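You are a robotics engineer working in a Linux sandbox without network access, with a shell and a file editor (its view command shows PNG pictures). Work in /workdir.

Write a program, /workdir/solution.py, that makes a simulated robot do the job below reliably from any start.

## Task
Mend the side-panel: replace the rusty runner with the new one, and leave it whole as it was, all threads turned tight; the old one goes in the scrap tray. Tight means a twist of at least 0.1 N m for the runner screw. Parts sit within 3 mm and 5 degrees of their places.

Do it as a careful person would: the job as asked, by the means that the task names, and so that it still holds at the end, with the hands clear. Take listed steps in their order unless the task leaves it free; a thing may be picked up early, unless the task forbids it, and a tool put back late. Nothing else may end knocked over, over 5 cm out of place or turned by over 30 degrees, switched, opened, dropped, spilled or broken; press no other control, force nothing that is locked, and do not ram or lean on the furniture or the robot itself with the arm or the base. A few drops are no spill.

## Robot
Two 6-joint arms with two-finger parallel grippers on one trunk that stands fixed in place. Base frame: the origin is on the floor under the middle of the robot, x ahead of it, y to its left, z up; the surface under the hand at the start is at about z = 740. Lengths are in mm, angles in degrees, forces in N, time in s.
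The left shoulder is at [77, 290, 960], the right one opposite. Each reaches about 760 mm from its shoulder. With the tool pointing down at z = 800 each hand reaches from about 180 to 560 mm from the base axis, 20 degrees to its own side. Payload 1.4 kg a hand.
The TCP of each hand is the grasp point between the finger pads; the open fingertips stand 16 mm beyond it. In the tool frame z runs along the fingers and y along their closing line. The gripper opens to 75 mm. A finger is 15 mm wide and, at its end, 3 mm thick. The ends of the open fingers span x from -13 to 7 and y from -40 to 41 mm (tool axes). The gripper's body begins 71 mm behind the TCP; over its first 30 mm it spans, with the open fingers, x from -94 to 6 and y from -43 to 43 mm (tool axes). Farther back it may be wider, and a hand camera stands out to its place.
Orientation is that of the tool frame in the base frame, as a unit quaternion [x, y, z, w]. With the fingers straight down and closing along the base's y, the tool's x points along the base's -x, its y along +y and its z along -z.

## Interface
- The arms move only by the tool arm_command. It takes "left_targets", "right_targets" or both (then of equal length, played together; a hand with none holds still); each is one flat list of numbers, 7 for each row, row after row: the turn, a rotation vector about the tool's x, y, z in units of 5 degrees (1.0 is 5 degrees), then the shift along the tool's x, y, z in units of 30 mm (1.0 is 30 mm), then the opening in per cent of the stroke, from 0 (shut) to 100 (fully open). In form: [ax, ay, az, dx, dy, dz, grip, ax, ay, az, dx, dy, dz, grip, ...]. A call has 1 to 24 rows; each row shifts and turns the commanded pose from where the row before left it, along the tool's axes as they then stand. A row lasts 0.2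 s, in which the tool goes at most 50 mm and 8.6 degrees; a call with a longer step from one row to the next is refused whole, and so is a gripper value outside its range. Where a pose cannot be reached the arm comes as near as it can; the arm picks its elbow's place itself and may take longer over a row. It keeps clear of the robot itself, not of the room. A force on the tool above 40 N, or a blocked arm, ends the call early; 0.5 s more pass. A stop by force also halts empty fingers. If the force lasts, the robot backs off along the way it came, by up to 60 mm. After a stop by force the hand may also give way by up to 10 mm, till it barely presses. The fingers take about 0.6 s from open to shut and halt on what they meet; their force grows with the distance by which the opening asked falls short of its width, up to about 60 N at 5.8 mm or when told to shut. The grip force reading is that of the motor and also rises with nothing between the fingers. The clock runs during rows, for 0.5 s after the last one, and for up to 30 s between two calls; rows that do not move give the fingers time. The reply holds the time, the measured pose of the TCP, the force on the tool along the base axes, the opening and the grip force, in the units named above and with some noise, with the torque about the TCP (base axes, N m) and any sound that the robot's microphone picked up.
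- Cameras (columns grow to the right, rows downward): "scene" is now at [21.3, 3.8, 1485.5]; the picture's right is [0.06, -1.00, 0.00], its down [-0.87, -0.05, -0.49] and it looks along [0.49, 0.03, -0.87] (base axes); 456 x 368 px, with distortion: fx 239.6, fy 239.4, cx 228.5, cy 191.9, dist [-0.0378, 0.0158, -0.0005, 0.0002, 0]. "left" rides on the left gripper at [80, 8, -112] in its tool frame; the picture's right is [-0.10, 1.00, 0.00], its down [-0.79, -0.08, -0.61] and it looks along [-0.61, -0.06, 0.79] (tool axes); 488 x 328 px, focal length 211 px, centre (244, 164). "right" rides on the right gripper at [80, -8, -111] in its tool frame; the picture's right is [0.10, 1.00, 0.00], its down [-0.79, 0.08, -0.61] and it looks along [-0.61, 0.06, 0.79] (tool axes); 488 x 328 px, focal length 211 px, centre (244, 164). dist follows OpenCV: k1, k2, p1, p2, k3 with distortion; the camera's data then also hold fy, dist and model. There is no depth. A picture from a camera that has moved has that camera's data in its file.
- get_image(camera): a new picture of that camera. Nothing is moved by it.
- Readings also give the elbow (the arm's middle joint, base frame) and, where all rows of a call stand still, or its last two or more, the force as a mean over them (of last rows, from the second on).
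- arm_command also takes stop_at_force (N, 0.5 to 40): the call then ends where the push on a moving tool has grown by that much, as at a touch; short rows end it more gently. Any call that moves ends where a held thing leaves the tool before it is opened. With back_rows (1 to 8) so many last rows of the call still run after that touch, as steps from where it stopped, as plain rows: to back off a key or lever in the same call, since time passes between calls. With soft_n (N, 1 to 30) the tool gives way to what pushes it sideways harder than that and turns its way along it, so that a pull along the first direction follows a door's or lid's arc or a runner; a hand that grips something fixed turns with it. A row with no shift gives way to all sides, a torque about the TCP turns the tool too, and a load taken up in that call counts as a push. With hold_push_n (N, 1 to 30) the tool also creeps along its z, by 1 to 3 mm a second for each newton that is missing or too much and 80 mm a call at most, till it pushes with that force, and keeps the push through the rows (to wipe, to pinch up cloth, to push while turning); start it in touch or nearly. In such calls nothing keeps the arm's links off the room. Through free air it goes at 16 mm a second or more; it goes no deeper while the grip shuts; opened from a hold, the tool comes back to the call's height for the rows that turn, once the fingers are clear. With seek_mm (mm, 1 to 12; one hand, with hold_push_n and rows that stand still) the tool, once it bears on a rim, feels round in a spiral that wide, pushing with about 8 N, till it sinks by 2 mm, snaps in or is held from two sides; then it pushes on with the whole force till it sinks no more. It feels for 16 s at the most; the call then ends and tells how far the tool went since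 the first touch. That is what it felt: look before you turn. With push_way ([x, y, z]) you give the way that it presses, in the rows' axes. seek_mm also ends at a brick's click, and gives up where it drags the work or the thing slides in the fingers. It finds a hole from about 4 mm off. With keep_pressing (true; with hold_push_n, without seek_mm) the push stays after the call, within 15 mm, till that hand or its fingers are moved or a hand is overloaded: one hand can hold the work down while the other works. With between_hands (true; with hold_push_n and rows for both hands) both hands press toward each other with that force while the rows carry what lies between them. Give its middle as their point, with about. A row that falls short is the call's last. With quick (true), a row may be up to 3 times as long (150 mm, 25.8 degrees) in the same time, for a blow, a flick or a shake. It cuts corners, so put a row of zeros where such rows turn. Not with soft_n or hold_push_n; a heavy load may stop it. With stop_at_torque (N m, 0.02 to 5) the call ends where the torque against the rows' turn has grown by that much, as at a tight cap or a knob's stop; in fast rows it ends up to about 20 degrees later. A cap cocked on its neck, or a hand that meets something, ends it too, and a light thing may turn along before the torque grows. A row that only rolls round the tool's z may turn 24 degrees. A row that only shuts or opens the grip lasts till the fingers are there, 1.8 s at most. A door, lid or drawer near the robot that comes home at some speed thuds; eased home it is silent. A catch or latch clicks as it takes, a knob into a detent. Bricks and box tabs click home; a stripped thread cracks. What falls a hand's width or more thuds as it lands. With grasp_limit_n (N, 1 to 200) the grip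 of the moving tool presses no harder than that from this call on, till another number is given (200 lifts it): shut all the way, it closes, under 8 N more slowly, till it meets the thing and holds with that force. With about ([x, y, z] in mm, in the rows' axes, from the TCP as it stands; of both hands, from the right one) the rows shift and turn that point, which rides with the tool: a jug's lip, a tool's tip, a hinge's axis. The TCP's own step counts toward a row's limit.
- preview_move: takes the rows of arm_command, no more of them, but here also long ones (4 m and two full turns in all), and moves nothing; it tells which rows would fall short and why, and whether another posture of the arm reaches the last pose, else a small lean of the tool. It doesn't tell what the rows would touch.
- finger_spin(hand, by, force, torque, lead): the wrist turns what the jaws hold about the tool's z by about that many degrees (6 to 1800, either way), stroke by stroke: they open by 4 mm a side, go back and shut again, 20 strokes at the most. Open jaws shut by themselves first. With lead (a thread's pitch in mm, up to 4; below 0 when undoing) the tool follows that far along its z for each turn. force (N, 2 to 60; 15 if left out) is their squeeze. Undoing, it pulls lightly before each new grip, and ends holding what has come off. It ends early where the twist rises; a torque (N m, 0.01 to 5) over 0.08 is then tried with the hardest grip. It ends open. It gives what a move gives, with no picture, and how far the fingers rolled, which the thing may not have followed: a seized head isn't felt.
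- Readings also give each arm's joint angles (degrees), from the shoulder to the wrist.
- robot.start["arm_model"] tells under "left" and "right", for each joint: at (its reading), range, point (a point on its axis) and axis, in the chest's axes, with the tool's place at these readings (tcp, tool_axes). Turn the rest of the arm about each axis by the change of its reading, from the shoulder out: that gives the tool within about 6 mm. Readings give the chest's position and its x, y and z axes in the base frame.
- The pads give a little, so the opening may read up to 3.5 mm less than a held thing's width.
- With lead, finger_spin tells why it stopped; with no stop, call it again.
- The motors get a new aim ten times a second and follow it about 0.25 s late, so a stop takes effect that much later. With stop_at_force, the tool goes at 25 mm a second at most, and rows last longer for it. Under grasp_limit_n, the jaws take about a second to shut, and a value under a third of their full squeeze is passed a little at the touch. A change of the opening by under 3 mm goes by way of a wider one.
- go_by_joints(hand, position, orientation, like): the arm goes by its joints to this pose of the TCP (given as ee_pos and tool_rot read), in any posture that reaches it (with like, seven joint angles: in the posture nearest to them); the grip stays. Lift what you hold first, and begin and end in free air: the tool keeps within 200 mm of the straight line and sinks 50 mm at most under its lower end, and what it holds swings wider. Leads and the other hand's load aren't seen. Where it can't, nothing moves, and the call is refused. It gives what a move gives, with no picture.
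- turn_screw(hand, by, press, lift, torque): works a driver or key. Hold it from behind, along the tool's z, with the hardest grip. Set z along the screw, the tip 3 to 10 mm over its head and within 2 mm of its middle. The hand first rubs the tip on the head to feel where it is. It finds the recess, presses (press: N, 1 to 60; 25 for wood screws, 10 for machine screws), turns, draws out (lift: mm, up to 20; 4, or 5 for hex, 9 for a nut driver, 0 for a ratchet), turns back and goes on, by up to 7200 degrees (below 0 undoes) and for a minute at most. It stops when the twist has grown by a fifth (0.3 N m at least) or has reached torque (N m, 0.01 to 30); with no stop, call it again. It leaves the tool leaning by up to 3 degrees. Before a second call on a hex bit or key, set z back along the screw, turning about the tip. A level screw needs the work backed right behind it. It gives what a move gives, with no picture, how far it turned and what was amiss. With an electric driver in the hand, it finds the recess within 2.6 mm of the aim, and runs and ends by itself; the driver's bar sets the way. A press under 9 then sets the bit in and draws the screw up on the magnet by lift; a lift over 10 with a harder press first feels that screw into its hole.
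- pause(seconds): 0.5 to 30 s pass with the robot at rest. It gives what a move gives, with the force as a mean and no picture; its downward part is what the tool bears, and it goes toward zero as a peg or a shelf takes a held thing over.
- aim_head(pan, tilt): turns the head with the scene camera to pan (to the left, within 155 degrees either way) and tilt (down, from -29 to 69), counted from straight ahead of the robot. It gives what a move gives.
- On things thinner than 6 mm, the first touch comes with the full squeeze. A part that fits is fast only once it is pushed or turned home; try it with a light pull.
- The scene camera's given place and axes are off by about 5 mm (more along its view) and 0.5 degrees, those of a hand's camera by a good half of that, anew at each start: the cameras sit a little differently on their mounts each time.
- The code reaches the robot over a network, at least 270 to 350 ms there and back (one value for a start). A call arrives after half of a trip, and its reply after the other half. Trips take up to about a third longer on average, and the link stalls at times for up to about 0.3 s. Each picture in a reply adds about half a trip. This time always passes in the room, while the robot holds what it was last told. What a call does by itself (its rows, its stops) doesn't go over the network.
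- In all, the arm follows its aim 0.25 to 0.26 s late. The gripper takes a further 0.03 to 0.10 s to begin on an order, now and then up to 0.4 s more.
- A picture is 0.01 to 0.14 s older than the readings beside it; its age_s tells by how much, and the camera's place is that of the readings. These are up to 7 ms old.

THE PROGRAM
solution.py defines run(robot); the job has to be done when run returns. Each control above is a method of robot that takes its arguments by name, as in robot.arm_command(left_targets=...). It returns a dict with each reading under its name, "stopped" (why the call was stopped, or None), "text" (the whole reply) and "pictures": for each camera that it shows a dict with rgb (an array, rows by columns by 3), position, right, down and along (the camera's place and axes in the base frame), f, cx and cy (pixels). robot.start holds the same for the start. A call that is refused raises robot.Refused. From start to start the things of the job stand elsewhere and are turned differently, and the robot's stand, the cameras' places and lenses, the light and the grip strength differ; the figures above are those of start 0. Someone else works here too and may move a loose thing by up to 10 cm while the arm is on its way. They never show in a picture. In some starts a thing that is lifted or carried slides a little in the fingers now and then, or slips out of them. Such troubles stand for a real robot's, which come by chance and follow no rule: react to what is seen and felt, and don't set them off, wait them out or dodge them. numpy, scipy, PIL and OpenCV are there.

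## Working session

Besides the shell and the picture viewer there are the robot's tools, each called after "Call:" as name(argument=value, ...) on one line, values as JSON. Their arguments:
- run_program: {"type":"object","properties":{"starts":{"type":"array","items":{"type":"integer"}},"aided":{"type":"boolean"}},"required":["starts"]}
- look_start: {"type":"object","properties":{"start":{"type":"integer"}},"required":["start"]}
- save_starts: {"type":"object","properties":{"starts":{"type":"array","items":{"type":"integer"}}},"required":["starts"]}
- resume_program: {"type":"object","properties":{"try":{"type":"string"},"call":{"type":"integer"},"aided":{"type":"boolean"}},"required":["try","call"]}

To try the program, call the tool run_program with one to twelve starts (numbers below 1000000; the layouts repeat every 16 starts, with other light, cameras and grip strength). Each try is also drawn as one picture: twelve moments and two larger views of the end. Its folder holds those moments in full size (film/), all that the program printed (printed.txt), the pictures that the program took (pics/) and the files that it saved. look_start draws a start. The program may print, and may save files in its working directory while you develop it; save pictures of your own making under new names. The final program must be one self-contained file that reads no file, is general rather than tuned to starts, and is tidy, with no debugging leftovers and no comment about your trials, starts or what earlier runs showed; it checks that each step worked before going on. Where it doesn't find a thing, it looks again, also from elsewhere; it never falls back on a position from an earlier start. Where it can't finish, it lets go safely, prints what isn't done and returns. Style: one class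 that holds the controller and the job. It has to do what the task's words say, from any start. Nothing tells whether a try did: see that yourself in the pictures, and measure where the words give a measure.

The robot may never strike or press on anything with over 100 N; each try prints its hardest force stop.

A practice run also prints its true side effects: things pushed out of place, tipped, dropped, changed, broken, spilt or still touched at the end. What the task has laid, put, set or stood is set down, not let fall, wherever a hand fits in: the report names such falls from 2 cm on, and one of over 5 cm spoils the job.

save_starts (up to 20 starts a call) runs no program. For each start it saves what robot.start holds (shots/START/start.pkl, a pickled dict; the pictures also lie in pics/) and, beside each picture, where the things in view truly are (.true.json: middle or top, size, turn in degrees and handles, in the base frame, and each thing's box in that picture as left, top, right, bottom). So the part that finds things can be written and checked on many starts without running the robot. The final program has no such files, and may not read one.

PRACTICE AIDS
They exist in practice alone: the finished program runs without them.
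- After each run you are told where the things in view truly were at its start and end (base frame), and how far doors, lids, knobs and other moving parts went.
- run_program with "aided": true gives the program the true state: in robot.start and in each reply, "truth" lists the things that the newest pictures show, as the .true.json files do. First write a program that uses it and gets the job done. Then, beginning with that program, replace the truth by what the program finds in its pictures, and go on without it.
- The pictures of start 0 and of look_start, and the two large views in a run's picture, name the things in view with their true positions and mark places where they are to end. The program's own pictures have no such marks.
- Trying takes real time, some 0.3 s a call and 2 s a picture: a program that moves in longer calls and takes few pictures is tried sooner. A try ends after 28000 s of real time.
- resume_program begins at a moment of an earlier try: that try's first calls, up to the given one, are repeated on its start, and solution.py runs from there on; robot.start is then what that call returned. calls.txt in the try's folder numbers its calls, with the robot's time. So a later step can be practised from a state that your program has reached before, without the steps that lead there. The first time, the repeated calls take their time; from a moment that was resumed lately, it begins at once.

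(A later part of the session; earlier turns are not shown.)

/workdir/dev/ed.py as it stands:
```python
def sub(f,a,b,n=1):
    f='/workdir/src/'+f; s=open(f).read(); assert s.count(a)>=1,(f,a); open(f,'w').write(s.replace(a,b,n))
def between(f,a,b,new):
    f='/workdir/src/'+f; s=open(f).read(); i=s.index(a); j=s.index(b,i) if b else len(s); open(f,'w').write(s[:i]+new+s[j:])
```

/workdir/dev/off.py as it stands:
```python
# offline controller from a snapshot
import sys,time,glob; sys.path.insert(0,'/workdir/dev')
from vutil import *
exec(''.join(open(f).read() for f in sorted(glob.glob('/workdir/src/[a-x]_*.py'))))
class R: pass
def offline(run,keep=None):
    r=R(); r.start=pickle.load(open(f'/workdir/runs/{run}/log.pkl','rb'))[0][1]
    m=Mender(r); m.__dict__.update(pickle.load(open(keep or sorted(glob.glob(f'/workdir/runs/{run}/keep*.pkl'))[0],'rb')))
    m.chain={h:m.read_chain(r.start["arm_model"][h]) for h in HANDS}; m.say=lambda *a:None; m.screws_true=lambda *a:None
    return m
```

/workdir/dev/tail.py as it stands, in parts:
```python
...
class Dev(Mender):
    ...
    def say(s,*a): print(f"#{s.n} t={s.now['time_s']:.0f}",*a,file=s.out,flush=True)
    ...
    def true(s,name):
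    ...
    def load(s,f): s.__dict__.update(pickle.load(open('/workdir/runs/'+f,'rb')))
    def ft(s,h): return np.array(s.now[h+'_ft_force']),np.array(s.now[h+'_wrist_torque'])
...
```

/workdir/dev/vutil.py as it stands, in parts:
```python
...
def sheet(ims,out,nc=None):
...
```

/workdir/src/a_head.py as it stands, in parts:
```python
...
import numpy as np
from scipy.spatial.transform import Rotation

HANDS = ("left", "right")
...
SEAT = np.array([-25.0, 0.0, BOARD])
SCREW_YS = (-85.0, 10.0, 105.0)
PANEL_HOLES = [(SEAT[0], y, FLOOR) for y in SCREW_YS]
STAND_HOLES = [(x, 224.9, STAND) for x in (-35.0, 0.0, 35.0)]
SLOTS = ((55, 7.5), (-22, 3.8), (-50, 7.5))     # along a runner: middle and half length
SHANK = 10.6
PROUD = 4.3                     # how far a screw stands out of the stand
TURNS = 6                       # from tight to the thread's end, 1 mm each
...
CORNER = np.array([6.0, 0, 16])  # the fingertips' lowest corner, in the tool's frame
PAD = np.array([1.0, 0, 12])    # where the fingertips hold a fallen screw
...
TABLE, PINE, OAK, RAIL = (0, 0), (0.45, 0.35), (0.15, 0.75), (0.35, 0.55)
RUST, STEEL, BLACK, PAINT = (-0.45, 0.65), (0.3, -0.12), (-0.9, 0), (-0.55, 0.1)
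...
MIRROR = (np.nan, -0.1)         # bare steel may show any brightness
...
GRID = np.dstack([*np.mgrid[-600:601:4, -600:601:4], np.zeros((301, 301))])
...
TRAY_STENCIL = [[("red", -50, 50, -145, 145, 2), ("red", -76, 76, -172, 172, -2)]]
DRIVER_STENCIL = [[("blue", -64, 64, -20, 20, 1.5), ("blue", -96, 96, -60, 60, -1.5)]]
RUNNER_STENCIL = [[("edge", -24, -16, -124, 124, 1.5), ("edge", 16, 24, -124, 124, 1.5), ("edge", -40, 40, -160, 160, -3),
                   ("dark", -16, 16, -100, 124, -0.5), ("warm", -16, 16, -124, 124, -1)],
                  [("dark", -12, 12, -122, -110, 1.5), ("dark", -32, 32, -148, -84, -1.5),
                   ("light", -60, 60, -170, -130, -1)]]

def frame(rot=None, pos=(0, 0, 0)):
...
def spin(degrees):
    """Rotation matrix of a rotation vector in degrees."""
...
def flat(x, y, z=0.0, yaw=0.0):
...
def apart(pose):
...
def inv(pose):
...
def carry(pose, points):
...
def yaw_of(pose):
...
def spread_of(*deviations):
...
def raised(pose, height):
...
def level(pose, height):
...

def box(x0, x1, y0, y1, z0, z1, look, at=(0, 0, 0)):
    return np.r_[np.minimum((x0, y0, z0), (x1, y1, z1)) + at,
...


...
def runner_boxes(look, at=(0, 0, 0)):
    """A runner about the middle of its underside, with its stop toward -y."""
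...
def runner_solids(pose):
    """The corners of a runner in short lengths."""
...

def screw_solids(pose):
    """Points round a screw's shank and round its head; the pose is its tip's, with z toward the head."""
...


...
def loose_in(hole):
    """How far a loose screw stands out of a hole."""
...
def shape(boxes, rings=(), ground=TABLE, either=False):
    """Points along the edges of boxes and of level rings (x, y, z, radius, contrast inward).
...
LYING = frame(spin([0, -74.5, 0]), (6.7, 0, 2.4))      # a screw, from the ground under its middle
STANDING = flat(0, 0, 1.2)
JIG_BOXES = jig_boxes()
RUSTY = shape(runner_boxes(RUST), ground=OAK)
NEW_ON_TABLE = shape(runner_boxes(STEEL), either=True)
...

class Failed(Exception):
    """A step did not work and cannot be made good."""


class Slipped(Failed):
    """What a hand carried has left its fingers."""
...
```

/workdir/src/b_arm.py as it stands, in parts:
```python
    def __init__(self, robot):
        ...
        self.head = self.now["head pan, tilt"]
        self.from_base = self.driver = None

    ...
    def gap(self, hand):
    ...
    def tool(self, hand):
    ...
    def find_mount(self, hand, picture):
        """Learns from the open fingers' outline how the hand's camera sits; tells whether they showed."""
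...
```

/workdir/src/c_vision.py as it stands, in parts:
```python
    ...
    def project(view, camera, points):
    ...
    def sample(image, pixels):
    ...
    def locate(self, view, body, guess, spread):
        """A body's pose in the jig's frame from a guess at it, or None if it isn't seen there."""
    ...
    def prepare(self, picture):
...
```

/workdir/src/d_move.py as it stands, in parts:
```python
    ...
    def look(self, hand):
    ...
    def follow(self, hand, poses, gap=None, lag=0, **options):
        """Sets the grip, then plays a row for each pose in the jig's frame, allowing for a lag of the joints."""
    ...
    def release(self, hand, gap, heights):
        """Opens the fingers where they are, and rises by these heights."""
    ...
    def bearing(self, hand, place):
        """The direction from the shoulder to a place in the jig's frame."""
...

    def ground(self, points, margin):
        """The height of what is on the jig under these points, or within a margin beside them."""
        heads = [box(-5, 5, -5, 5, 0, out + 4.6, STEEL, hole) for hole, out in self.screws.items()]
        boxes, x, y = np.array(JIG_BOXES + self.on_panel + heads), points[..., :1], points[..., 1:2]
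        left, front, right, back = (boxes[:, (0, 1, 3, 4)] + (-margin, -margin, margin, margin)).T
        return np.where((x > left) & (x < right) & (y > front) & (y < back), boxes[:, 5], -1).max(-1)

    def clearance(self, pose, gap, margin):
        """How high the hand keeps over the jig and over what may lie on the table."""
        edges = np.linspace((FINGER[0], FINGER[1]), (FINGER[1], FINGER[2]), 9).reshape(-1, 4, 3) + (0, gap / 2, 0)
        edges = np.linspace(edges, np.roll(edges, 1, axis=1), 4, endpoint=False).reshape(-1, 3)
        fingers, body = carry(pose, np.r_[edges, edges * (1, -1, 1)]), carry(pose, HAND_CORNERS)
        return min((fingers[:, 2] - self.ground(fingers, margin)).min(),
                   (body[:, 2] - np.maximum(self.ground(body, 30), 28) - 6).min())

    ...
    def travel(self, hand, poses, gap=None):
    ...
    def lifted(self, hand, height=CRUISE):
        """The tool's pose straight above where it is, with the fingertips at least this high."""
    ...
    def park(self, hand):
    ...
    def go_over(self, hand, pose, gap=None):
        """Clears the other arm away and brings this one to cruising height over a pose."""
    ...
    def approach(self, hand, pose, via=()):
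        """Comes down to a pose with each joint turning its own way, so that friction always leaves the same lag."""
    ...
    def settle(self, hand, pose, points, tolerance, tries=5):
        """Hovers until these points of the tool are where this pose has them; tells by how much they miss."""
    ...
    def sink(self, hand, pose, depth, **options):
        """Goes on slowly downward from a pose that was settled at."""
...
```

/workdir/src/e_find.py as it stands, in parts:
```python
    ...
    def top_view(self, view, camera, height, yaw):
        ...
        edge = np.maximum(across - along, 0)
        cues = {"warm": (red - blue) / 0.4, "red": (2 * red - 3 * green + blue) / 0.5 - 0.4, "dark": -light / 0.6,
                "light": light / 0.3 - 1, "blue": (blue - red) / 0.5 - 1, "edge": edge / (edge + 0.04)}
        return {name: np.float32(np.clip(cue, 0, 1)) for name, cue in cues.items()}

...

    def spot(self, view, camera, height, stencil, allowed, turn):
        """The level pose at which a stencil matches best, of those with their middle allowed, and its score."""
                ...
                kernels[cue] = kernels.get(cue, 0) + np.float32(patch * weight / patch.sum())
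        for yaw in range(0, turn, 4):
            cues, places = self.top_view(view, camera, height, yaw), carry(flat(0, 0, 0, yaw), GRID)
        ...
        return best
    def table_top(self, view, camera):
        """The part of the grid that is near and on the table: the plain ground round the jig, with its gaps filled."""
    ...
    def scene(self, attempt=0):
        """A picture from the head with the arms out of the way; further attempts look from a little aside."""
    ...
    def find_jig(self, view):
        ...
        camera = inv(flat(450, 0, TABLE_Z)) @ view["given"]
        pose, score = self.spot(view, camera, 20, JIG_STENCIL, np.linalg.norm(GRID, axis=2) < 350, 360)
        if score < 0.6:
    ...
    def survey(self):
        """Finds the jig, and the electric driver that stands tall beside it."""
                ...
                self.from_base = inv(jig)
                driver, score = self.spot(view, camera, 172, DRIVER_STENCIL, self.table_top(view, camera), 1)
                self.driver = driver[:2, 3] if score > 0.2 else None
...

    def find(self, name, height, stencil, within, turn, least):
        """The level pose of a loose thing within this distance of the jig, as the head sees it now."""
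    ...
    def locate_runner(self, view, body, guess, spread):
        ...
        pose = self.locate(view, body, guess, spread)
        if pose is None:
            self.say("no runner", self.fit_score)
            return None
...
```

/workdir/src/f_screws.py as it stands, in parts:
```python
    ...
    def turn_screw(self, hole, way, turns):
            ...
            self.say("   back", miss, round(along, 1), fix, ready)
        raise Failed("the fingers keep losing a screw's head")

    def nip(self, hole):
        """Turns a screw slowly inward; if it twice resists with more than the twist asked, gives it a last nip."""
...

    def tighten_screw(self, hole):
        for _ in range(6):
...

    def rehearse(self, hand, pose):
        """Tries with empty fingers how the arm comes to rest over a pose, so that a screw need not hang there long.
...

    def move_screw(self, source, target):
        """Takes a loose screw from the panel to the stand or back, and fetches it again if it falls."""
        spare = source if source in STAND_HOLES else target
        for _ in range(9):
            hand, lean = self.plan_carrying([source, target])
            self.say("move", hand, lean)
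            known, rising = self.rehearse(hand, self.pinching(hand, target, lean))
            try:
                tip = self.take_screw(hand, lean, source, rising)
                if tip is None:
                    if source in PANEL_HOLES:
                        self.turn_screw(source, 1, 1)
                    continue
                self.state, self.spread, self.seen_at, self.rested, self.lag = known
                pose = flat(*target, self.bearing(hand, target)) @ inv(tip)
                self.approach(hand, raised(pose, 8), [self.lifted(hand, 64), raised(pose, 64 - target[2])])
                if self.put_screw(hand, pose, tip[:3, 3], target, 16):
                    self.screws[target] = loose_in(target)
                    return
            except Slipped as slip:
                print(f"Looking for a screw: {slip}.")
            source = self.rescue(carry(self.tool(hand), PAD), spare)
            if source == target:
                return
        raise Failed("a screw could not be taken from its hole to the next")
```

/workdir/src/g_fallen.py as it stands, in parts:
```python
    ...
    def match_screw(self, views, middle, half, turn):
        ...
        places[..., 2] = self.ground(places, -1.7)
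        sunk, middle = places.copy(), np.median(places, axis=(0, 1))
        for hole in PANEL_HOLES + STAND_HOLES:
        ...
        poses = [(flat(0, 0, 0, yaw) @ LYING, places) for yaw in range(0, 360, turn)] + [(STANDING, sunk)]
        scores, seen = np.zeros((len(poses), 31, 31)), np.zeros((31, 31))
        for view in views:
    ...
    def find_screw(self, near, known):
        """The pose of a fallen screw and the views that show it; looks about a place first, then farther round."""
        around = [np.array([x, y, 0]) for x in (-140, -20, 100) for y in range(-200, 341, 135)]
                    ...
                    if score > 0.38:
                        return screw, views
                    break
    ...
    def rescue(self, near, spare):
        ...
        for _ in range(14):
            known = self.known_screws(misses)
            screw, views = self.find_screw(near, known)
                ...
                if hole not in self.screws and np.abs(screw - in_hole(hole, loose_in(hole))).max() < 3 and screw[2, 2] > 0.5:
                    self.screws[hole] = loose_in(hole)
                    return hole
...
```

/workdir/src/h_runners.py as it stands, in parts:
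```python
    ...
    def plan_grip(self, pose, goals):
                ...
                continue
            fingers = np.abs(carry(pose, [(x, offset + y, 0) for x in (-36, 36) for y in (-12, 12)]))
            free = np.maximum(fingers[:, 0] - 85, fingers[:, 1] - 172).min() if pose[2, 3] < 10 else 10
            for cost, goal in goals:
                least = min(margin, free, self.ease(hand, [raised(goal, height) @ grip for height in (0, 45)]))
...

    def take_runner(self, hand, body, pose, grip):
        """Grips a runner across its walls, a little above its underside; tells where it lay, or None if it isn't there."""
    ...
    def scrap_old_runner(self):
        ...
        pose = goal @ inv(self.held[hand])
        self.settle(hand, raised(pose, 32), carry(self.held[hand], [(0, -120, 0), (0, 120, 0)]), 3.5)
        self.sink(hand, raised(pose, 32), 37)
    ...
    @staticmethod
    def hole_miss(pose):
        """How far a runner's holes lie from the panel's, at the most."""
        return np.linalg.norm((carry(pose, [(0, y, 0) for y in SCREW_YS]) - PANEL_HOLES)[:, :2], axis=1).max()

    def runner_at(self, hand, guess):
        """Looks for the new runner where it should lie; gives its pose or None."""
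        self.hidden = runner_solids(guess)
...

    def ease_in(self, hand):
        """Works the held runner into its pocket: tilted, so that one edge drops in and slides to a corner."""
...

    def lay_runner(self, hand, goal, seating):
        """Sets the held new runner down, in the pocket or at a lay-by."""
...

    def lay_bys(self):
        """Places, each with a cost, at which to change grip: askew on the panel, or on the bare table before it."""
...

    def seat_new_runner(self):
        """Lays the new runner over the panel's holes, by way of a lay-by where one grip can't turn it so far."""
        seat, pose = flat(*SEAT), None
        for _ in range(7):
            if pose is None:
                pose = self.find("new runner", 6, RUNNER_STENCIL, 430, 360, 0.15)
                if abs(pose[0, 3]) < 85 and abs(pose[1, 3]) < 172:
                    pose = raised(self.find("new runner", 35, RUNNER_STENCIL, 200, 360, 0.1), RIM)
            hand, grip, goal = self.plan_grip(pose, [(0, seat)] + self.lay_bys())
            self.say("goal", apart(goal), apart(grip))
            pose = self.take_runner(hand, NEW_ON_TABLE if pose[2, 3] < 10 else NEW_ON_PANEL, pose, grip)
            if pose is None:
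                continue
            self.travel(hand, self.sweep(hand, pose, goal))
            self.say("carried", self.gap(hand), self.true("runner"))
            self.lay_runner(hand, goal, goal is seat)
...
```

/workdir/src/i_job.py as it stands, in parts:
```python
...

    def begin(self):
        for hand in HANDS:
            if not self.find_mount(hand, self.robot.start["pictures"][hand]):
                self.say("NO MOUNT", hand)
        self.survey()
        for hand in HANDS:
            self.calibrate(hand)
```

View /workdir/view/a.png

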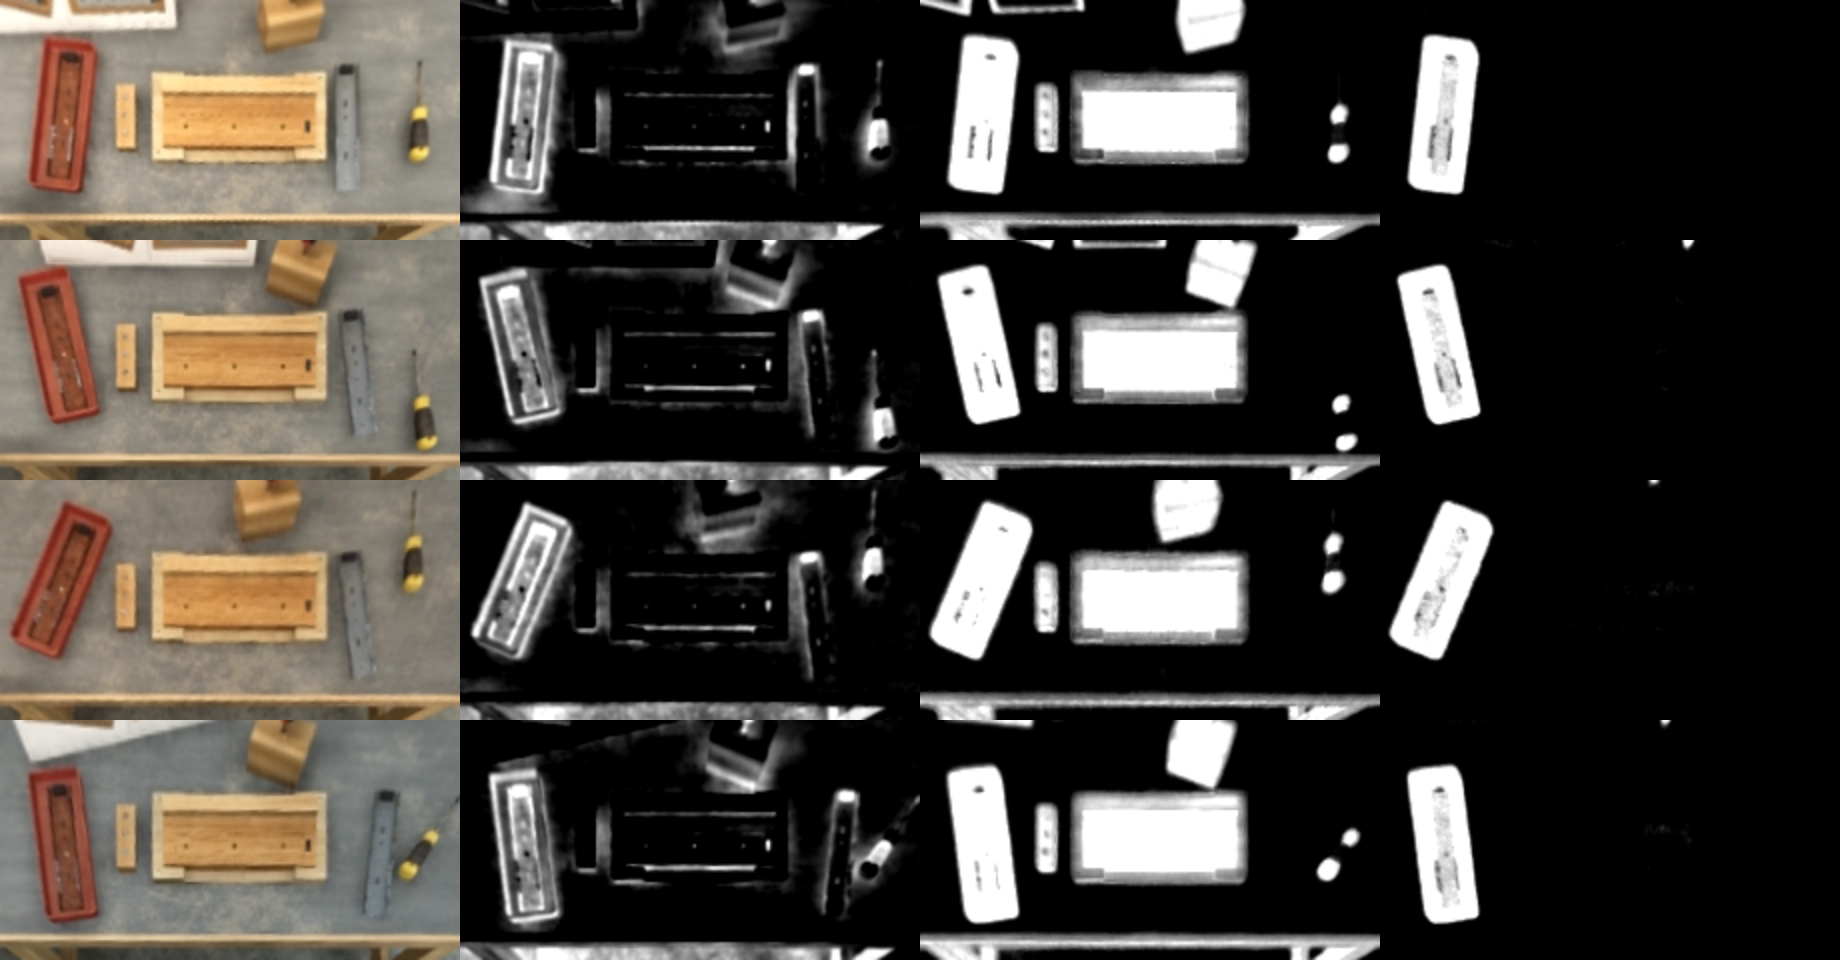

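```bash
cd /workdir; cat > dev/sc2.py <<'E'
from off import *
ims=[]
for s in (51,53,54,61,56,57,58,62):
    m=offline(f'021_start{s}'); L=pickle.load(open(f'/workdir/runs/021_start{s}/log.pkl','rb'))
    P=[(n,r) for n,(name,r) in enumerate(L) if name=='get_image' and 'scene' in r['pictures']]
    for n,r in (P[0],P[-1])[:1+(len(P)>2)]:
        v=m.prepare(r['pictures']['scene']); cam=m.from_base@v['given']
        rgb=m.sample(v['rgb'],m.project(v,inv(flat(0,0,10))@cam,GRID))
        colour=np.log(np.float32(rgb)+25); colour-=np.median(colour[70:-70:3,70:-70:3],axis=(0,1)); R,G,B=np.moveaxis(colour,2,0)
        red=2*R-3*G+B; light=colour.mean(2)
        t=[t for t in r['truth'] if t['name']=='rusty runner'][0]; T=flat(t['centre'][0]-m.p0[0],t['centre'][1]-m.p0[1],t['centre'][2]-740,t['yaw']+90)
        def at(xs):
            px=m.project(v,cam,carry(T,[[(x,y,-3) for x in xs] for y in range(-100,101,10)])); px=m.sample(v['rgb'],px); c=np.log(np.float32(px)+25)-np.median(np.log(np.float32(rgb)+25)[70:-70:3,70:-70:3],axis=(0,1)); c=c.reshape(-1,3)
            return np.percentile(c@[2,-3,1],[20,50,80]),np.percentile(c.mean(1),[20,50,80]),np.median(c@[1,0,-1]).round(2)
        print(s,n,*at((-10,10)),'|',*at((-35,35)))
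        cue=np.clip(1.3-np.abs(red-0.55)/0.35,0,1)*np.clip((0.1-light)/0.3,0,1)
        for im in (rgb,np.uint8(255*cue)): ims.append(cv2.resize(im[90:210,40:270][::-1,::-1],None,fx=2,fy=2))
sheet(ims,'/workdir/view/a.png',4)
E
cd dev; python3 sc2.py
```

```text
51 3 [0.57 0.6  0.62] [-0.43 -0.37 -0.31] 0.53 | [0.15 0.16 0.19] [-0.09 -0.02  0.03] 0.57
51 186 [0.59 0.62 0.65] [-0.36 -0.33 -0.28] 0.55 | [0.86 0.88 0.9 ] [-0.26 -0.21 -0.18] 0.58
53 3 [0.57 0.61 0.64] [-0.42 -0.38 -0.32] 0.51 | [0.15 0.17 0.19] [-0.09 -0.05  0.02] 0.56
53 194 [0.62 0.65 0.67] [-0.38 -0.34 -0.31] 0.54 | [0.87 0.91 0.95] [-0.24 -0.16 -0.13] 0.59
54 3 [0.55 0.58 0.63] [-0.43 -0.38 -0.32] 0.52 | [0.13 0.17 0.2 ] [-0.12 -0.06  0.02] 0.59
54 184 [0.61 0.65 0.68] [-0.39 -0.3  -0.27] 0.51 | [0.88 0.94 1.  ] [-0.27 -0.24 -0.19] 0.59
61 3 [0.56 0.58 0.63] [-0.41 -0.38 -0.28] 0.53 | [0.16 0.19 0.2 ] [-0.06 -0.02  0.02] 0.59
61 234 [0.61 0.64 0.66] [-0.38 -0.34 -0.3 ] 0.55 | [0.86 0.9  0.94] [-0.21 -0.17 -0.14] 0.6
56 2 [0.59 0.64 0.66] [-0.44 -0.36 -0.31] 0.56 | [0.19 0.21 0.22] [-0.06 -0.01  0.05] 0.61
57 3 [0.56 0.59 0.62] [-0.43 -0.38 -0.3 ] 0.5 | [0.17 0.19 0.2 ] [-0.09 -0.03  0.02] 0.56
58 2 [0.52 0.55 0.59] [-0.39 -0.34 -0.3 ] 0.51 | [0.14 0.17 0.21] [-0.06 -0.    0.06] 0.56
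62 3 [0.55 0.58 0.6 ] [-0.41 -0.36 -0.34] 0.52 | [0.16 0.16 0.19] [-0.07 -0.02  0.03] 0.57
```

View /workdir/view/a.png

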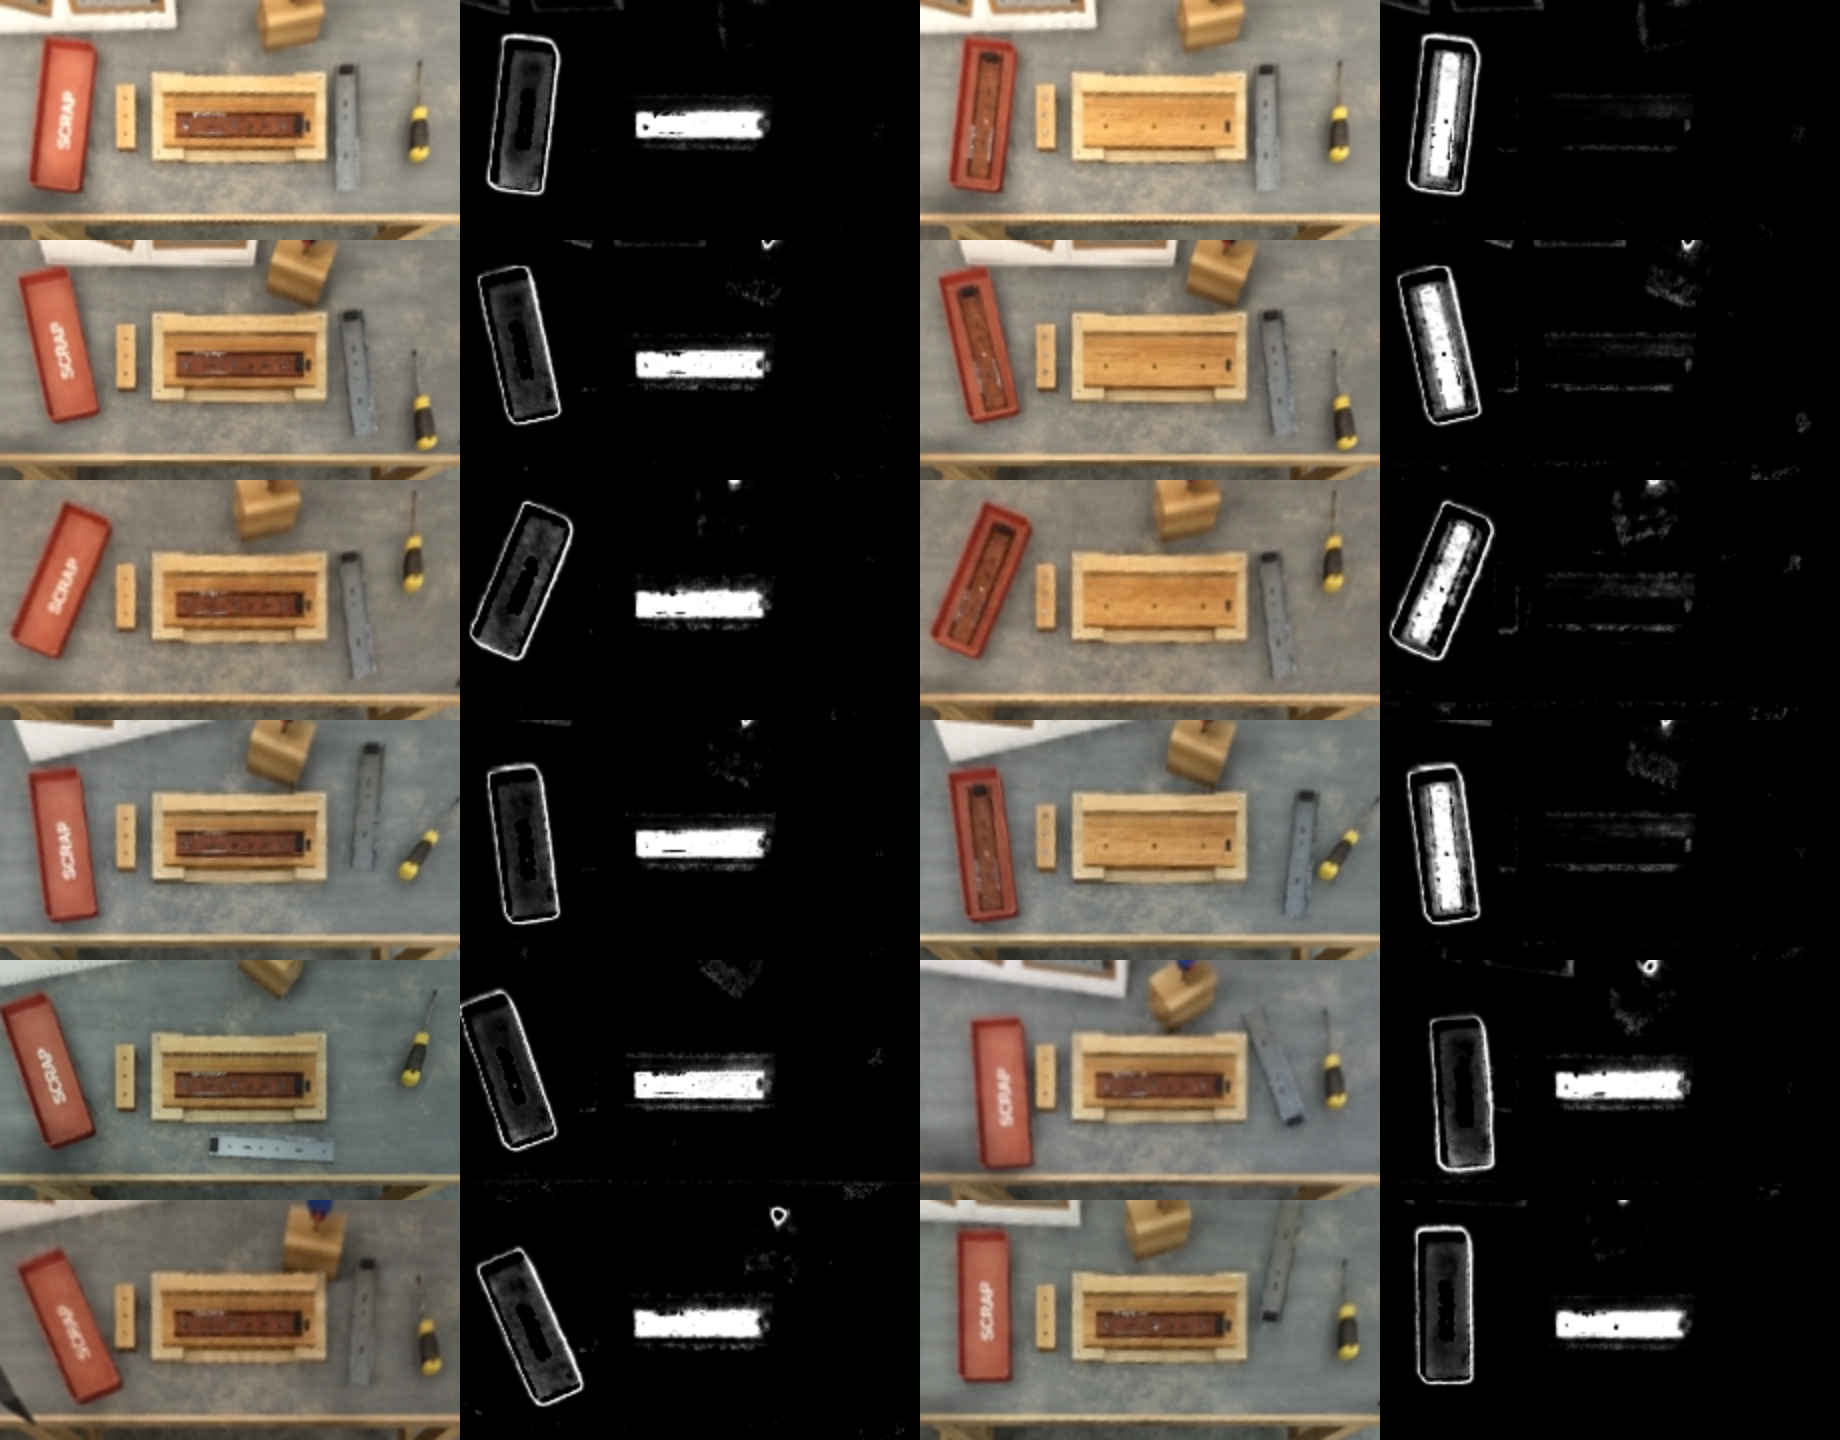

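```bash
cd /workdir; cp -r src dev/src_024pre; cat > /tmp/ed1.py <<'E'
import sys; sys.path.insert(0,'/workdir/dev')
from ed import *
# ---- head
sub('a_head.py','from scipy.spatial.transform','from scipy.optimize import linprog\nfrom scipy.spatial.transform')
sub('a_head.py','RUNNER_STENCIL = [[("edge", -24, -16, -124, 124, 1.5), ("edge", 16, 24, -124, 124, 1.5), ("edge", -40, 40, -160, 160, -3),\n                   ("dark", -16, 16, -100, 124, -0.5), ("warm", -16, 16, -124, 124, -1)],\n                  [("dark", -12, 12, -122, -110, 1.5), ("dark", -32, 32, -148, -84, -1.5),\n                   ("light", -60, 60, -170, -130, -1)]]',
'''RUST_STENCIL = [[("rust", -20, 20, -108, 124, 1.5), ("rust", -40, 40, -136, 152, -1.5)]]
STEEL_STENCIL = [[("edge", -24, -16, -124, 124, 1.5), ("edge", 16, 24, -124, 124, 1.5), ("edge", -40, 40, -160, 160, -3),
                  ("dark", -16, 16, -100, 124, -0.5), ("warm", -16, 16, -124, 124, -1)],
                 [("dark", -12, 12, -122, -110, 1.5), ("dark", -32, 32, -148, -84, -1.5),
                  ("light", -60, 60, -170, -130, -1)]]''')
between('a_head.py','RUSTY = shape','\n\nclass Failed','''OLD = {"name": "rusty runner", "stencil": RUST_STENCIL,
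       "on table": shape(runner_boxes(RUST)), "on panel": shape(runner_boxes(RUST), ground=OAK)}
NEW = {"name": "new runner", "stencil": STEEL_STENCIL,
       "on table": shape(runner_boxes(STEEL), either=True), "on panel": shape(runner_boxes(MIRROR), ground=OAK)}
''')
sub('a_head.py','SHANK = 10.6','ENDS = [(0, -120, 0), (0, 120, 0)]\nSHANK = 10.6')
sub('a_head.py','self.from_base = self.driver = None','self.from_base = self.driver = self.tray = self.bare = None')
sub('a_head.py','def box(','''def hull_points(pose, points):
    return carry(pose, points)


def box(''') if 0 else None
# ---- ground with the tray
between('d_move.py','    def ground(self','    def clearance','''    def ground(self, points, margin):
        """The height of the jig, what is on it and the tray under these points, or within a margin beside them."""
        heads = [box(-5, 5, -5, 5, 0, out + 4.6, STEEL, hole) for hole, out in self.screws.items()]
        boxes, x, y = np.array(JIG_BOXES + self.on_panel + heads), points[..., :1], points[..., 1:2]
        left, front, right, back = (boxes[:, (0, 1, 3, 4)] + (-margin, -margin, margin, margin)).T
        heights = np.where((x > left) & (x < right) & (y > front) & (y < back), boxes[:, 5], -1).max(-1)
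        inside = self.in_tray(points)
        return np.select([np.abs(inside) < 3 + max(margin, 0), inside > 0], [28, self.tray[2, 3]], heights)

    def in_tray(self, points):
        """How far inside the tray's rim these points are."""
        return ((47, 142) - np.abs(carry(inv(self.tray), points)[..., :2])).min(-1)

''')
# ---- finding
sub('e_find.py','''        cues = {"warm": (red - blue) / 0.4, "red": (2 * red - 3 * green + blue) / 0.5 - 0.4, "dark": -light / 0.6,
                "light": light / 0.3 - 1, "blue": (blue - red) / 0.5 - 1, "edge": edge / (edge + 0.04)}''',
'''        redness = 2 * red - 3 * green + blue
        cues = {"warm": (red - blue) / 0.4, "red": redness / 0.5 - 0.4, "dark": -light / 0.6,
                "light": light / 0.3 - 1, "blue": (blue - red) / 0.5 - 1, "edge": edge / (edge + 0.04),
                "rust": np.minimum(1.3 - np.abs(redness - 0.55) / 0.35, (0.1 - light) / 0.3)}''')
sub('e_find.py','stencil, allowed, turn):','stencil, allowed, yaws):')
sub('e_find.py','for yaw in range(0, turn, 4):','for yaw in yaws:')
sub('e_find.py','np.linalg.norm(GRID, axis=2) < 350, 360)','np.linalg.norm(GRID, axis=2) < 350, range(0, 360, 4))')
sub('e_find.py','self.table_top(view, camera), 1)','self.table_top(view, camera), [0])')
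between('e_find.py','    def find(self','        if pose is None:\n            self.say("no runner"','''    def find(self, name, stencil, height, least, yaws, within, middle=(0, 0)):
        """The level pose of a loose thing within a distance of a place, as the head sees it now."""
        for attempt in range(3):
            view = self.scene(attempt)
            camera = self.from_base @ view["given"]
            allowed = self.table_top(view, camera) & (np.linalg.norm(GRID[..., :2] - middle, axis=2) < within)
            pose, score = self.spot(view, camera, height, stencil, allowed, yaws)
            self.say(name, score, apart(pose))
            if score > least:
                return pose
        raise Failed(f"the {name} was not found")

    def find_tray(self):
        self.tray = raised(self.find("scrap tray", TRAY_STENCIL, 18, 0.3, range(0, 180, 4), 560), 4)

    def resting(self, pose):
        """How a runner comes to rest on what is under a pose."""
        under = np.array([(x, y, 1) for x in (-18, 0, 18) for y in range(-118, 119, 4)])
        heights = np.maximum(self.ground(carry(level(pose, 0), under), -3), 0)
        across, along, height = linprog((0, 0, 1), -under, -heights, bounds=(None, None)).x
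        return level(pose, height) @ frame(spin(np.degrees(np.arctan([along, -across, 0]))))

    def find_runner(self, kind, last=None):
        """Where a runner rests, as the head sees it: anywhere, or about the pose it was last known in."""
        where = (range(0, 360, 4), 480) if last is None else (yaw_of(last) + np.arange(-44, 45, 4), 150, last[:2, 3])
        pose = self.resting(self.find(kind["name"], kind["stencil"], 6, 0.12, *where))
        if pose[2, 3] > 8:
            pose = self.resting(self.find(kind["name"], kind["stencil"], pose[2, 3] + 6, 0.1, *where))
        self.say("rests", apart(pose), self.true("rusty runner" if kind is OLD else "runner"))
        return pose

    def locate_runner(self, hand, kind, guess, spread):
        """A runner's pose in a new picture of a hand's, or None; its slots have to show dark where that pose has them."""
        self.hidden = [] if hand in self.held else runner_solids(guess)
        view = self.look(hand)
        pose = self.locate(view, kind["on panel" if guess[2, 3] > 15 else "on table"], guess, spread)
''')
# ---- screws
sub('f_screws.py','raise Failed("the fingers keep losing a screw\'s head")','raise Slipped("the fingers keep losing a screw\'s head")')
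sub('f_screws.py','    def nip(self, hole):','''    def undo_screw(self, hole):
        try:
            self.turn_screw(hole, 1, TURNS + 0.35 - self.screws[hole])
        except Slipped:                 # one that is all but out may have toppled, and is then looked for
            if self.screws[hole] < TURNS - 1:
                raise

    def nip(self, hole):''')
between('f_screws.py','    def tighten_screw','    def rehearse','''    def tighten_screw(self, hole, spare):
        """Turns a screw home till it is tight; if it isn't in its hole, it is first fetched."""
        self.move_screw(spare, hole)
        try:
            for _ in range(4):
                self.turn_screw(hole, -1, self.screws[hole] + 0.7)
                if self.nip(hole):
                    self.screws[hole] = 0.0
                    return
            raise Slipped("a screw does not come tight")
        except Slipped:
            del self.screws[hole]
            raise

''')
between('f_screws.py','    def move_screw',None,'''    def move_screw(self, source, target):
        """Takes a loose screw from the panel to the stand or back, and fetches it again if it falls."""
        spare, near = source if source in STAND_HOLES else target, np.array(target)
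        for _ in range(12):
            if target in self.screws:
                return
            if source not in self.screws:
                source = self.rescue(near, spare)
                continue
            hand, lean = self.plan_carrying([source, target])
            self.say("move", hand, lean)
            known, rising = self.rehearse(hand, self.pinching(hand, target, lean))
            try:
                tip = self.take_screw(hand, lean, source, rising)
                if tip is not None:
                    self.state, self.spread, self.seen_at, self.rested, self.lag = known
                    pose = flat(*target, self.bearing(hand, target)) @ inv(tip)
                    self.approach(hand, raised(pose, 8), [self.lifted(hand, 64), raised(pose, 64 - target[2])])
                    if self.put_screw(hand, pose, tip[:3, 3], target, 16):
                        self.screws[target] = loose_in(target)
                elif source in PANEL_HOLES:
                    self.turn_screw(source, 1, 1)
            except Slipped as slip:
                print(f"Looking for a screw: {slip}.")
            near = carry(self.tool(hand), PAD)
        raise Failed("a screw could not be taken from its hole to the next")
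''')
# ---- fallen screws
between('g_fallen.py','        sunk, middle = places.copy()','        scores, seen =','''        middle = np.median(places, axis=(0, 1))
        over_hole = np.linalg.norm(places[..., None, :] - (PANEL_HOLES + STAND_HOLES), axis=3).min(2) < 2.5
        poses = [(flat(0, 0, 0, yaw) @ LYING, places) for yaw in range(0, 360, turn)]
        poses += [(STANDING, places - over_hole[..., None] * (0, 0, depth)) for depth in (6.5, 9, 12)]
''')
sub('g_fallen.py','"""The pose of a fallen screw and the views that show it; looks','"""The pose of a fallen screw; looks')
sub('g_fallen.py','return screw, views','return screw')
between('g_fallen.py','            known = self.known_screws(misses)','                    self.screws[hole] = loose_in(hole)','''            screw = self.find_screw(near, self.known_screws(misses))
            for hole in PANEL_HOLES + STAND_HOLES:
                if hole not in self.screws and np.linalg.norm(screw[:2, 3] - hole[:2]) < 3 and screw[2, 3] < hole[2] - 2:
''')
# ---- runners
between('h_runners.py','            fingers = np.abs(carry','            for cost, goal in goals','''            free = next((room for room in (9, 6, 3, 1) if self.clearance(raised(pose @ grip, 6), 64, room) > 0), -3)
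''')
between('h_runners.py','    def take_runner','    def ease_in','''    def take_runner(self, hand, kind, pose, grip, spread):
        """Grips a runner across its walls, a little above its underside; tells where it lay, or None if it isn't there."""
        self.go_over(hand, pose @ grip, 64)
        pose = self.locate_runner(hand, kind, pose, spread)
        if pose is None:
            return None
        self.approach(hand, raised(pose @ grip, 24))
        pose = self.locate_runner(hand, kind, pose, spread / 9)
        if pose is None:
            return None
        self.settle(hand, raised(pose @ grip, 19), CORNER, 1.5)
        self.sink(hand, raised(pose @ grip, 19), 14)
        self.say("landed", apart(inv(pose) @ self.tool(hand) @ inv(grip)), self.ft(hand)[0])
        self.follow(hand, [], 0, grasp_limit_n=200)
        self.say("gripped", self.gap(hand), apart(inv(pose) @ self.tool(hand) @ inv(grip)), self.ft(hand)[0])
        if not 38 < self.gap(hand) < 50:
            self.release(hand, self.gap(hand) + 16, (8, 20, 40, 60))
            return None
        held = inv(self.tool(hand)) @ pose      # the pads square its walls and centre it
        self.held[hand] = frame(spin(np.degrees(np.cross(held[:3, 0], (0, np.sign(held[1, 0]), 0))))) @ held
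        self.held[hand][1, 3], self.hidden = 0, []
        self.laden.add(hand)
        return pose

''')
between('h_runners.py','    def lay_runner','    def lay_bys','''    def lay_runner(self, hand, kind, goal):
        """Sets a held runner down: the old one in the tray, the new one in the pocket or at a lay-by."""
        if kind is OLD:
            self.look(hand)
            self.settle(hand, raised(goal, 28) @ inv(self.held[hand]), carry(self.held[hand], ENDS), 5, 3)
            self.sink(hand, raised(goal, 28) @ inv(self.held[hand]), 33)
            return
        self.approach(hand, raised(goal, 18) @ inv(self.held[hand]))
        seen = self.locate_runner(hand, kind, self.tool(hand) @ self.held[hand], spread_of(1, 4, 1, 1, 0.3, 0.5))
        if seen is not None:
            self.held[hand] = inv(self.tool(hand)) @ seen
        if hole_miss(goal) < 1:
            self.ease_in(hand)
        else:
            self.approach(hand, raised(goal, 9) @ inv(self.held[hand]))
            self.sink(hand, raised(goal, 9) @ inv(self.held[hand]), 14, grasp_limit_n=18)

    def move_runner(self, kind, pose, fallen, goals):
        """Takes a runner to the best of some goals; gives the hand and where it let go of it, or None, None."""
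        hand, grip, goal = self.plan_grip(pose, goals)
        self.say("goal", apart(goal), apart(grip))
        pose = self.take_runner(hand, kind, pose, grip, spread_of(8, 8, 4, 3, 5, 4) if fallen else spread_of(6, 6, 2, 1, 1, 3))
        if pose is None:
            return None, None
        try:
            self.follow(hand, [raised(self.tool(hand), height) for height in (6, 14, 24)])
            self.travel(hand, self.sweep(hand, pose, goal))
            self.say("carried", self.gap(hand), self.true("rusty runner" if kind is OLD else "runner"))
            self.lay_runner(hand, kind, goal)
        except Slipped as slip:
            print(f"Looking for the {kind['name']}: {slip}.")
        pose = self.tool(hand) @ self.held[hand]
        self.say("letting go", apart(pose), self.ft(hand)[0], self.true("rusty runner" if kind is OLD else "runner"))
        self.release(hand, self.gap(hand) + 16, (8, 20, 40, 60))
        return hand, pose

    def scrap_old_runner(self):
        """Lays the rusty runner in the tray, and looks that it lies within the rim."""
        last, fallen, self.on_panel = None, not self.on_panel, []
        for _ in range(6):
            self.find_tray()
            pose = self.find_runner(OLD, last) if fallen else flat(*SEAT)
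            self.say("in tray?", self.in_tray(carry(pose, ENDS)))
            if self.in_tray(carry(pose, ENDS)).min() > 8:
                self.hidden = []
                return
            _, last = self.move_runner(OLD, pose, fallen, [(0, self.tray @ flat(0, 0, 0, yaw)) for yaw in (0, 180)])
            fallen = True
        raise Failed("the rusty runner is not in the tray")

''')
between('h_runners.py','    def seat_new_runner',None,'''    def seat_new_runner(self):
        """Lays the new runner over the panel's holes, by way of a lay-by where one grip can't turn it so far."""
        pose, fallen = self.find_runner(NEW), False
        for _ in range(9):
            hand, last = self.move_runner(NEW, pose, fallen, [(0, flat(*SEAT))] + self.lay_bys())
            pose = hand and self.locate_runner(hand, NEW, self.resting(last), spread_of(3, 3, 1.5, 0.3, 0.3, 1.5))
            self.say("lies", pose is not None and (apart(inv(flat(*SEAT)) @ pose), hole_miss(pose)), self.true("runner"))
            fallen = pose is None
            if fallen:
                pose = self.find_runner(NEW, last)
            elif hole_miss(pose) < 1.8:
                self.on_panel, self.hidden = runner_boxes(MIRROR, SEAT), []
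                return
        raise Failed("the new runner is not in its pocket")
''')
sub('h_runners.py','carry(self.held[hand], [(0, -120, 0), (0, 120, 0)])','carry(self.held[hand], ENDS)')
sub('a_head.py','def screw_solids','''def hole_miss(pose):
    """How far a runner's holes lie from the panel's, at the most."""
    return np.linalg.norm((carry(pose, [(0, y, 0) for y in SCREW_YS]) - PANEL_HOLES)[:, :2], axis=1).max()


def screw_solids''')
between('i_job.py','    def begin',None,'''    def begin(self):
        for hand in HANDS:
            if hand not in self.mount and not self.find_mount(hand, self.robot.start["pictures"][hand]):
                self.say("NO MOUNT", hand)
        self.survey()
        self.find_tray()
        for hand in HANDS:
            self.calibrate(hand)

    def withdraw(self):
        """Sets down whatever is held and takes both hands out of the way."""
        for hand in HANDS:
            pose = self.tool(hand)
            if hand in self.laden:
                self.laden.remove(hand)
                depths = np.linspace(0, self.clearance(pose, self.gap(hand), 0), 9)[1:]
                self.follow(hand, [raised(pose, -depth) for depth in depths], stop_at_force=8)
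            if carry(pose, CORNER)[2] < 150:
                self.release(hand, self.gap(hand) + 12 * (self.grip[hand] == 0), (10, 25))
        for hand in HANDS:
            self.park(hand)

    def steps(self):
        screws = list(zip(("first", "second", "third"), PANEL_HOLES, STAND_HOLES))
        return [("find the panel", self.begin),
                *[(f"undo the {name} screw", self.undo_screw, hole) for name, hole, _ in screws],
                *[(f"take the {name} screw out", self.move_screw, hole, spare) for name, hole, spare in screws],
                ("scrap the rusty runner", self.scrap_old_runner),
                ("seat the new runner", self.seat_new_runner),
                *[(f"put the {name} screw in", self.move_screw, spare, hole) for name, hole, spare in screws[2:] + screws[:2]],
                *[(f"tighten the {name} screw", self.tighten_screw, hole, spare) for name, hole, spare in screws],
                ("take the hands away", self.withdraw)]

    def attempt(self, name, step, *arguments):
        """Does a step, up to three times, withdrawing after each failure; tells whether it worked."""
        for _ in range(3):
            try:
                step(*arguments)
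                return True
            except (Failed, self.robot.Refused) as failure:
                print(f"Could not {name}: {failure}.")
            try:
                self.withdraw()
            except (Failed, self.robot.Refused) as failure:
                print(f"Could not withdraw: {failure}.")
        return False

    def mend(self):
        steps = self.steps()
        while steps and self.attempt(*steps[0]):
            del steps[0]
        print("Not done: " + ", ".join(step[0] for step in steps) + "." if steps else "The side-panel is mended.")
''')
E
python3 /tmp/ed1.py && cat src/[a-x]_*.py > /tmp/all.py && python3 -c "exec(open('/tmp/all.py').read())" && sed -n '/def locate_runner/,$p' src/e_find.py
```

```text
Traceback (most recent call last):
  File "/tmp/ed1.py", line 17, in <module>
    sub('a_head.py','self.from_base = self.driver = None','self.from_base = self.driver = self.tray = self.bare = None')
    ~~~^^^^^^^^^^^^^^^^^^^^^^^^^^^^^^^^^^^^^^^^^^^^^^^^^^^^^^^^^^^^^^^^^^^^^^^^^^^^^^^^^^^^^^^^^^^^^^^^^^^^^^^^^^^^^^^^^
  File "/workdir/dev/ed.py", line 2, in sub
    f='/workdir/src/'+f; s=open(f).read(); assert s.count(a)>=1,(f,a); open(f,'w').write(s.replace(a,b,n))
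                                                  ^^^^^^^^^^^^^
AssertionError: ('/workdir/src/a_head.py', 'self.from_base = self.driver = None')
```

```bash
cd /workdir; rm -r src; cp -r dev/src_024pre src; sed -i "s/sub('a_head.py','self.from_base = self.driver/sub('b_arm.py','self.from_base = self.driver/" /tmp/ed1.py; grep -n "class Failed\|class Mender\|^OLD\|^RUSTY" src/*.py; python3 /tmp/ed1.py && cat src/[a-x]_*.py > /tmp/all.py && python3 -c "exec(open('/tmp/all.py').read())" && sed -n '/def locate_runner/,$p' src/e_find.py
```

```text
src/a_head.py:226:RUSTY = shape(runner_boxes(RUST), ground=OAK)
src/a_head.py:231:class Failed(Exception):
src/a_head.py:239:class Mender:
    def locate_runner(self, hand, kind, guess, spread):
        """A runner's pose in a new picture of a hand's, or None; its slots have to show dark where that pose has them."""
        self.hidden = [] if hand in self.held else runner_solids(guess)
        view = self.look(hand)
        pose = self.locate(view, kind["on panel" if guess[2, 3] > 15 else "on table"], guess, spread)
        if pose is None:
            self.say("no runner", self.fit_score)
            return None
        marks = carry(pose, [[(x, y, 1.3) for x in (0, -7, 7)] for y, _ in SLOTS])
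        pixels = self.project(view, view["camera"], marks)
        light = self.sample(view["looks"], pixels)[self.in_sight(view, pixels[:, 0]), :, 0]
        darker = light[:, 1:].mean(1) - light[:, 0]
        self.say("runner", "%d/%d" % self.fit_score, darker, apart(inv(guess) @ pose))
        return pose if len(darker) and darker.mean() > 0.08 else None
```

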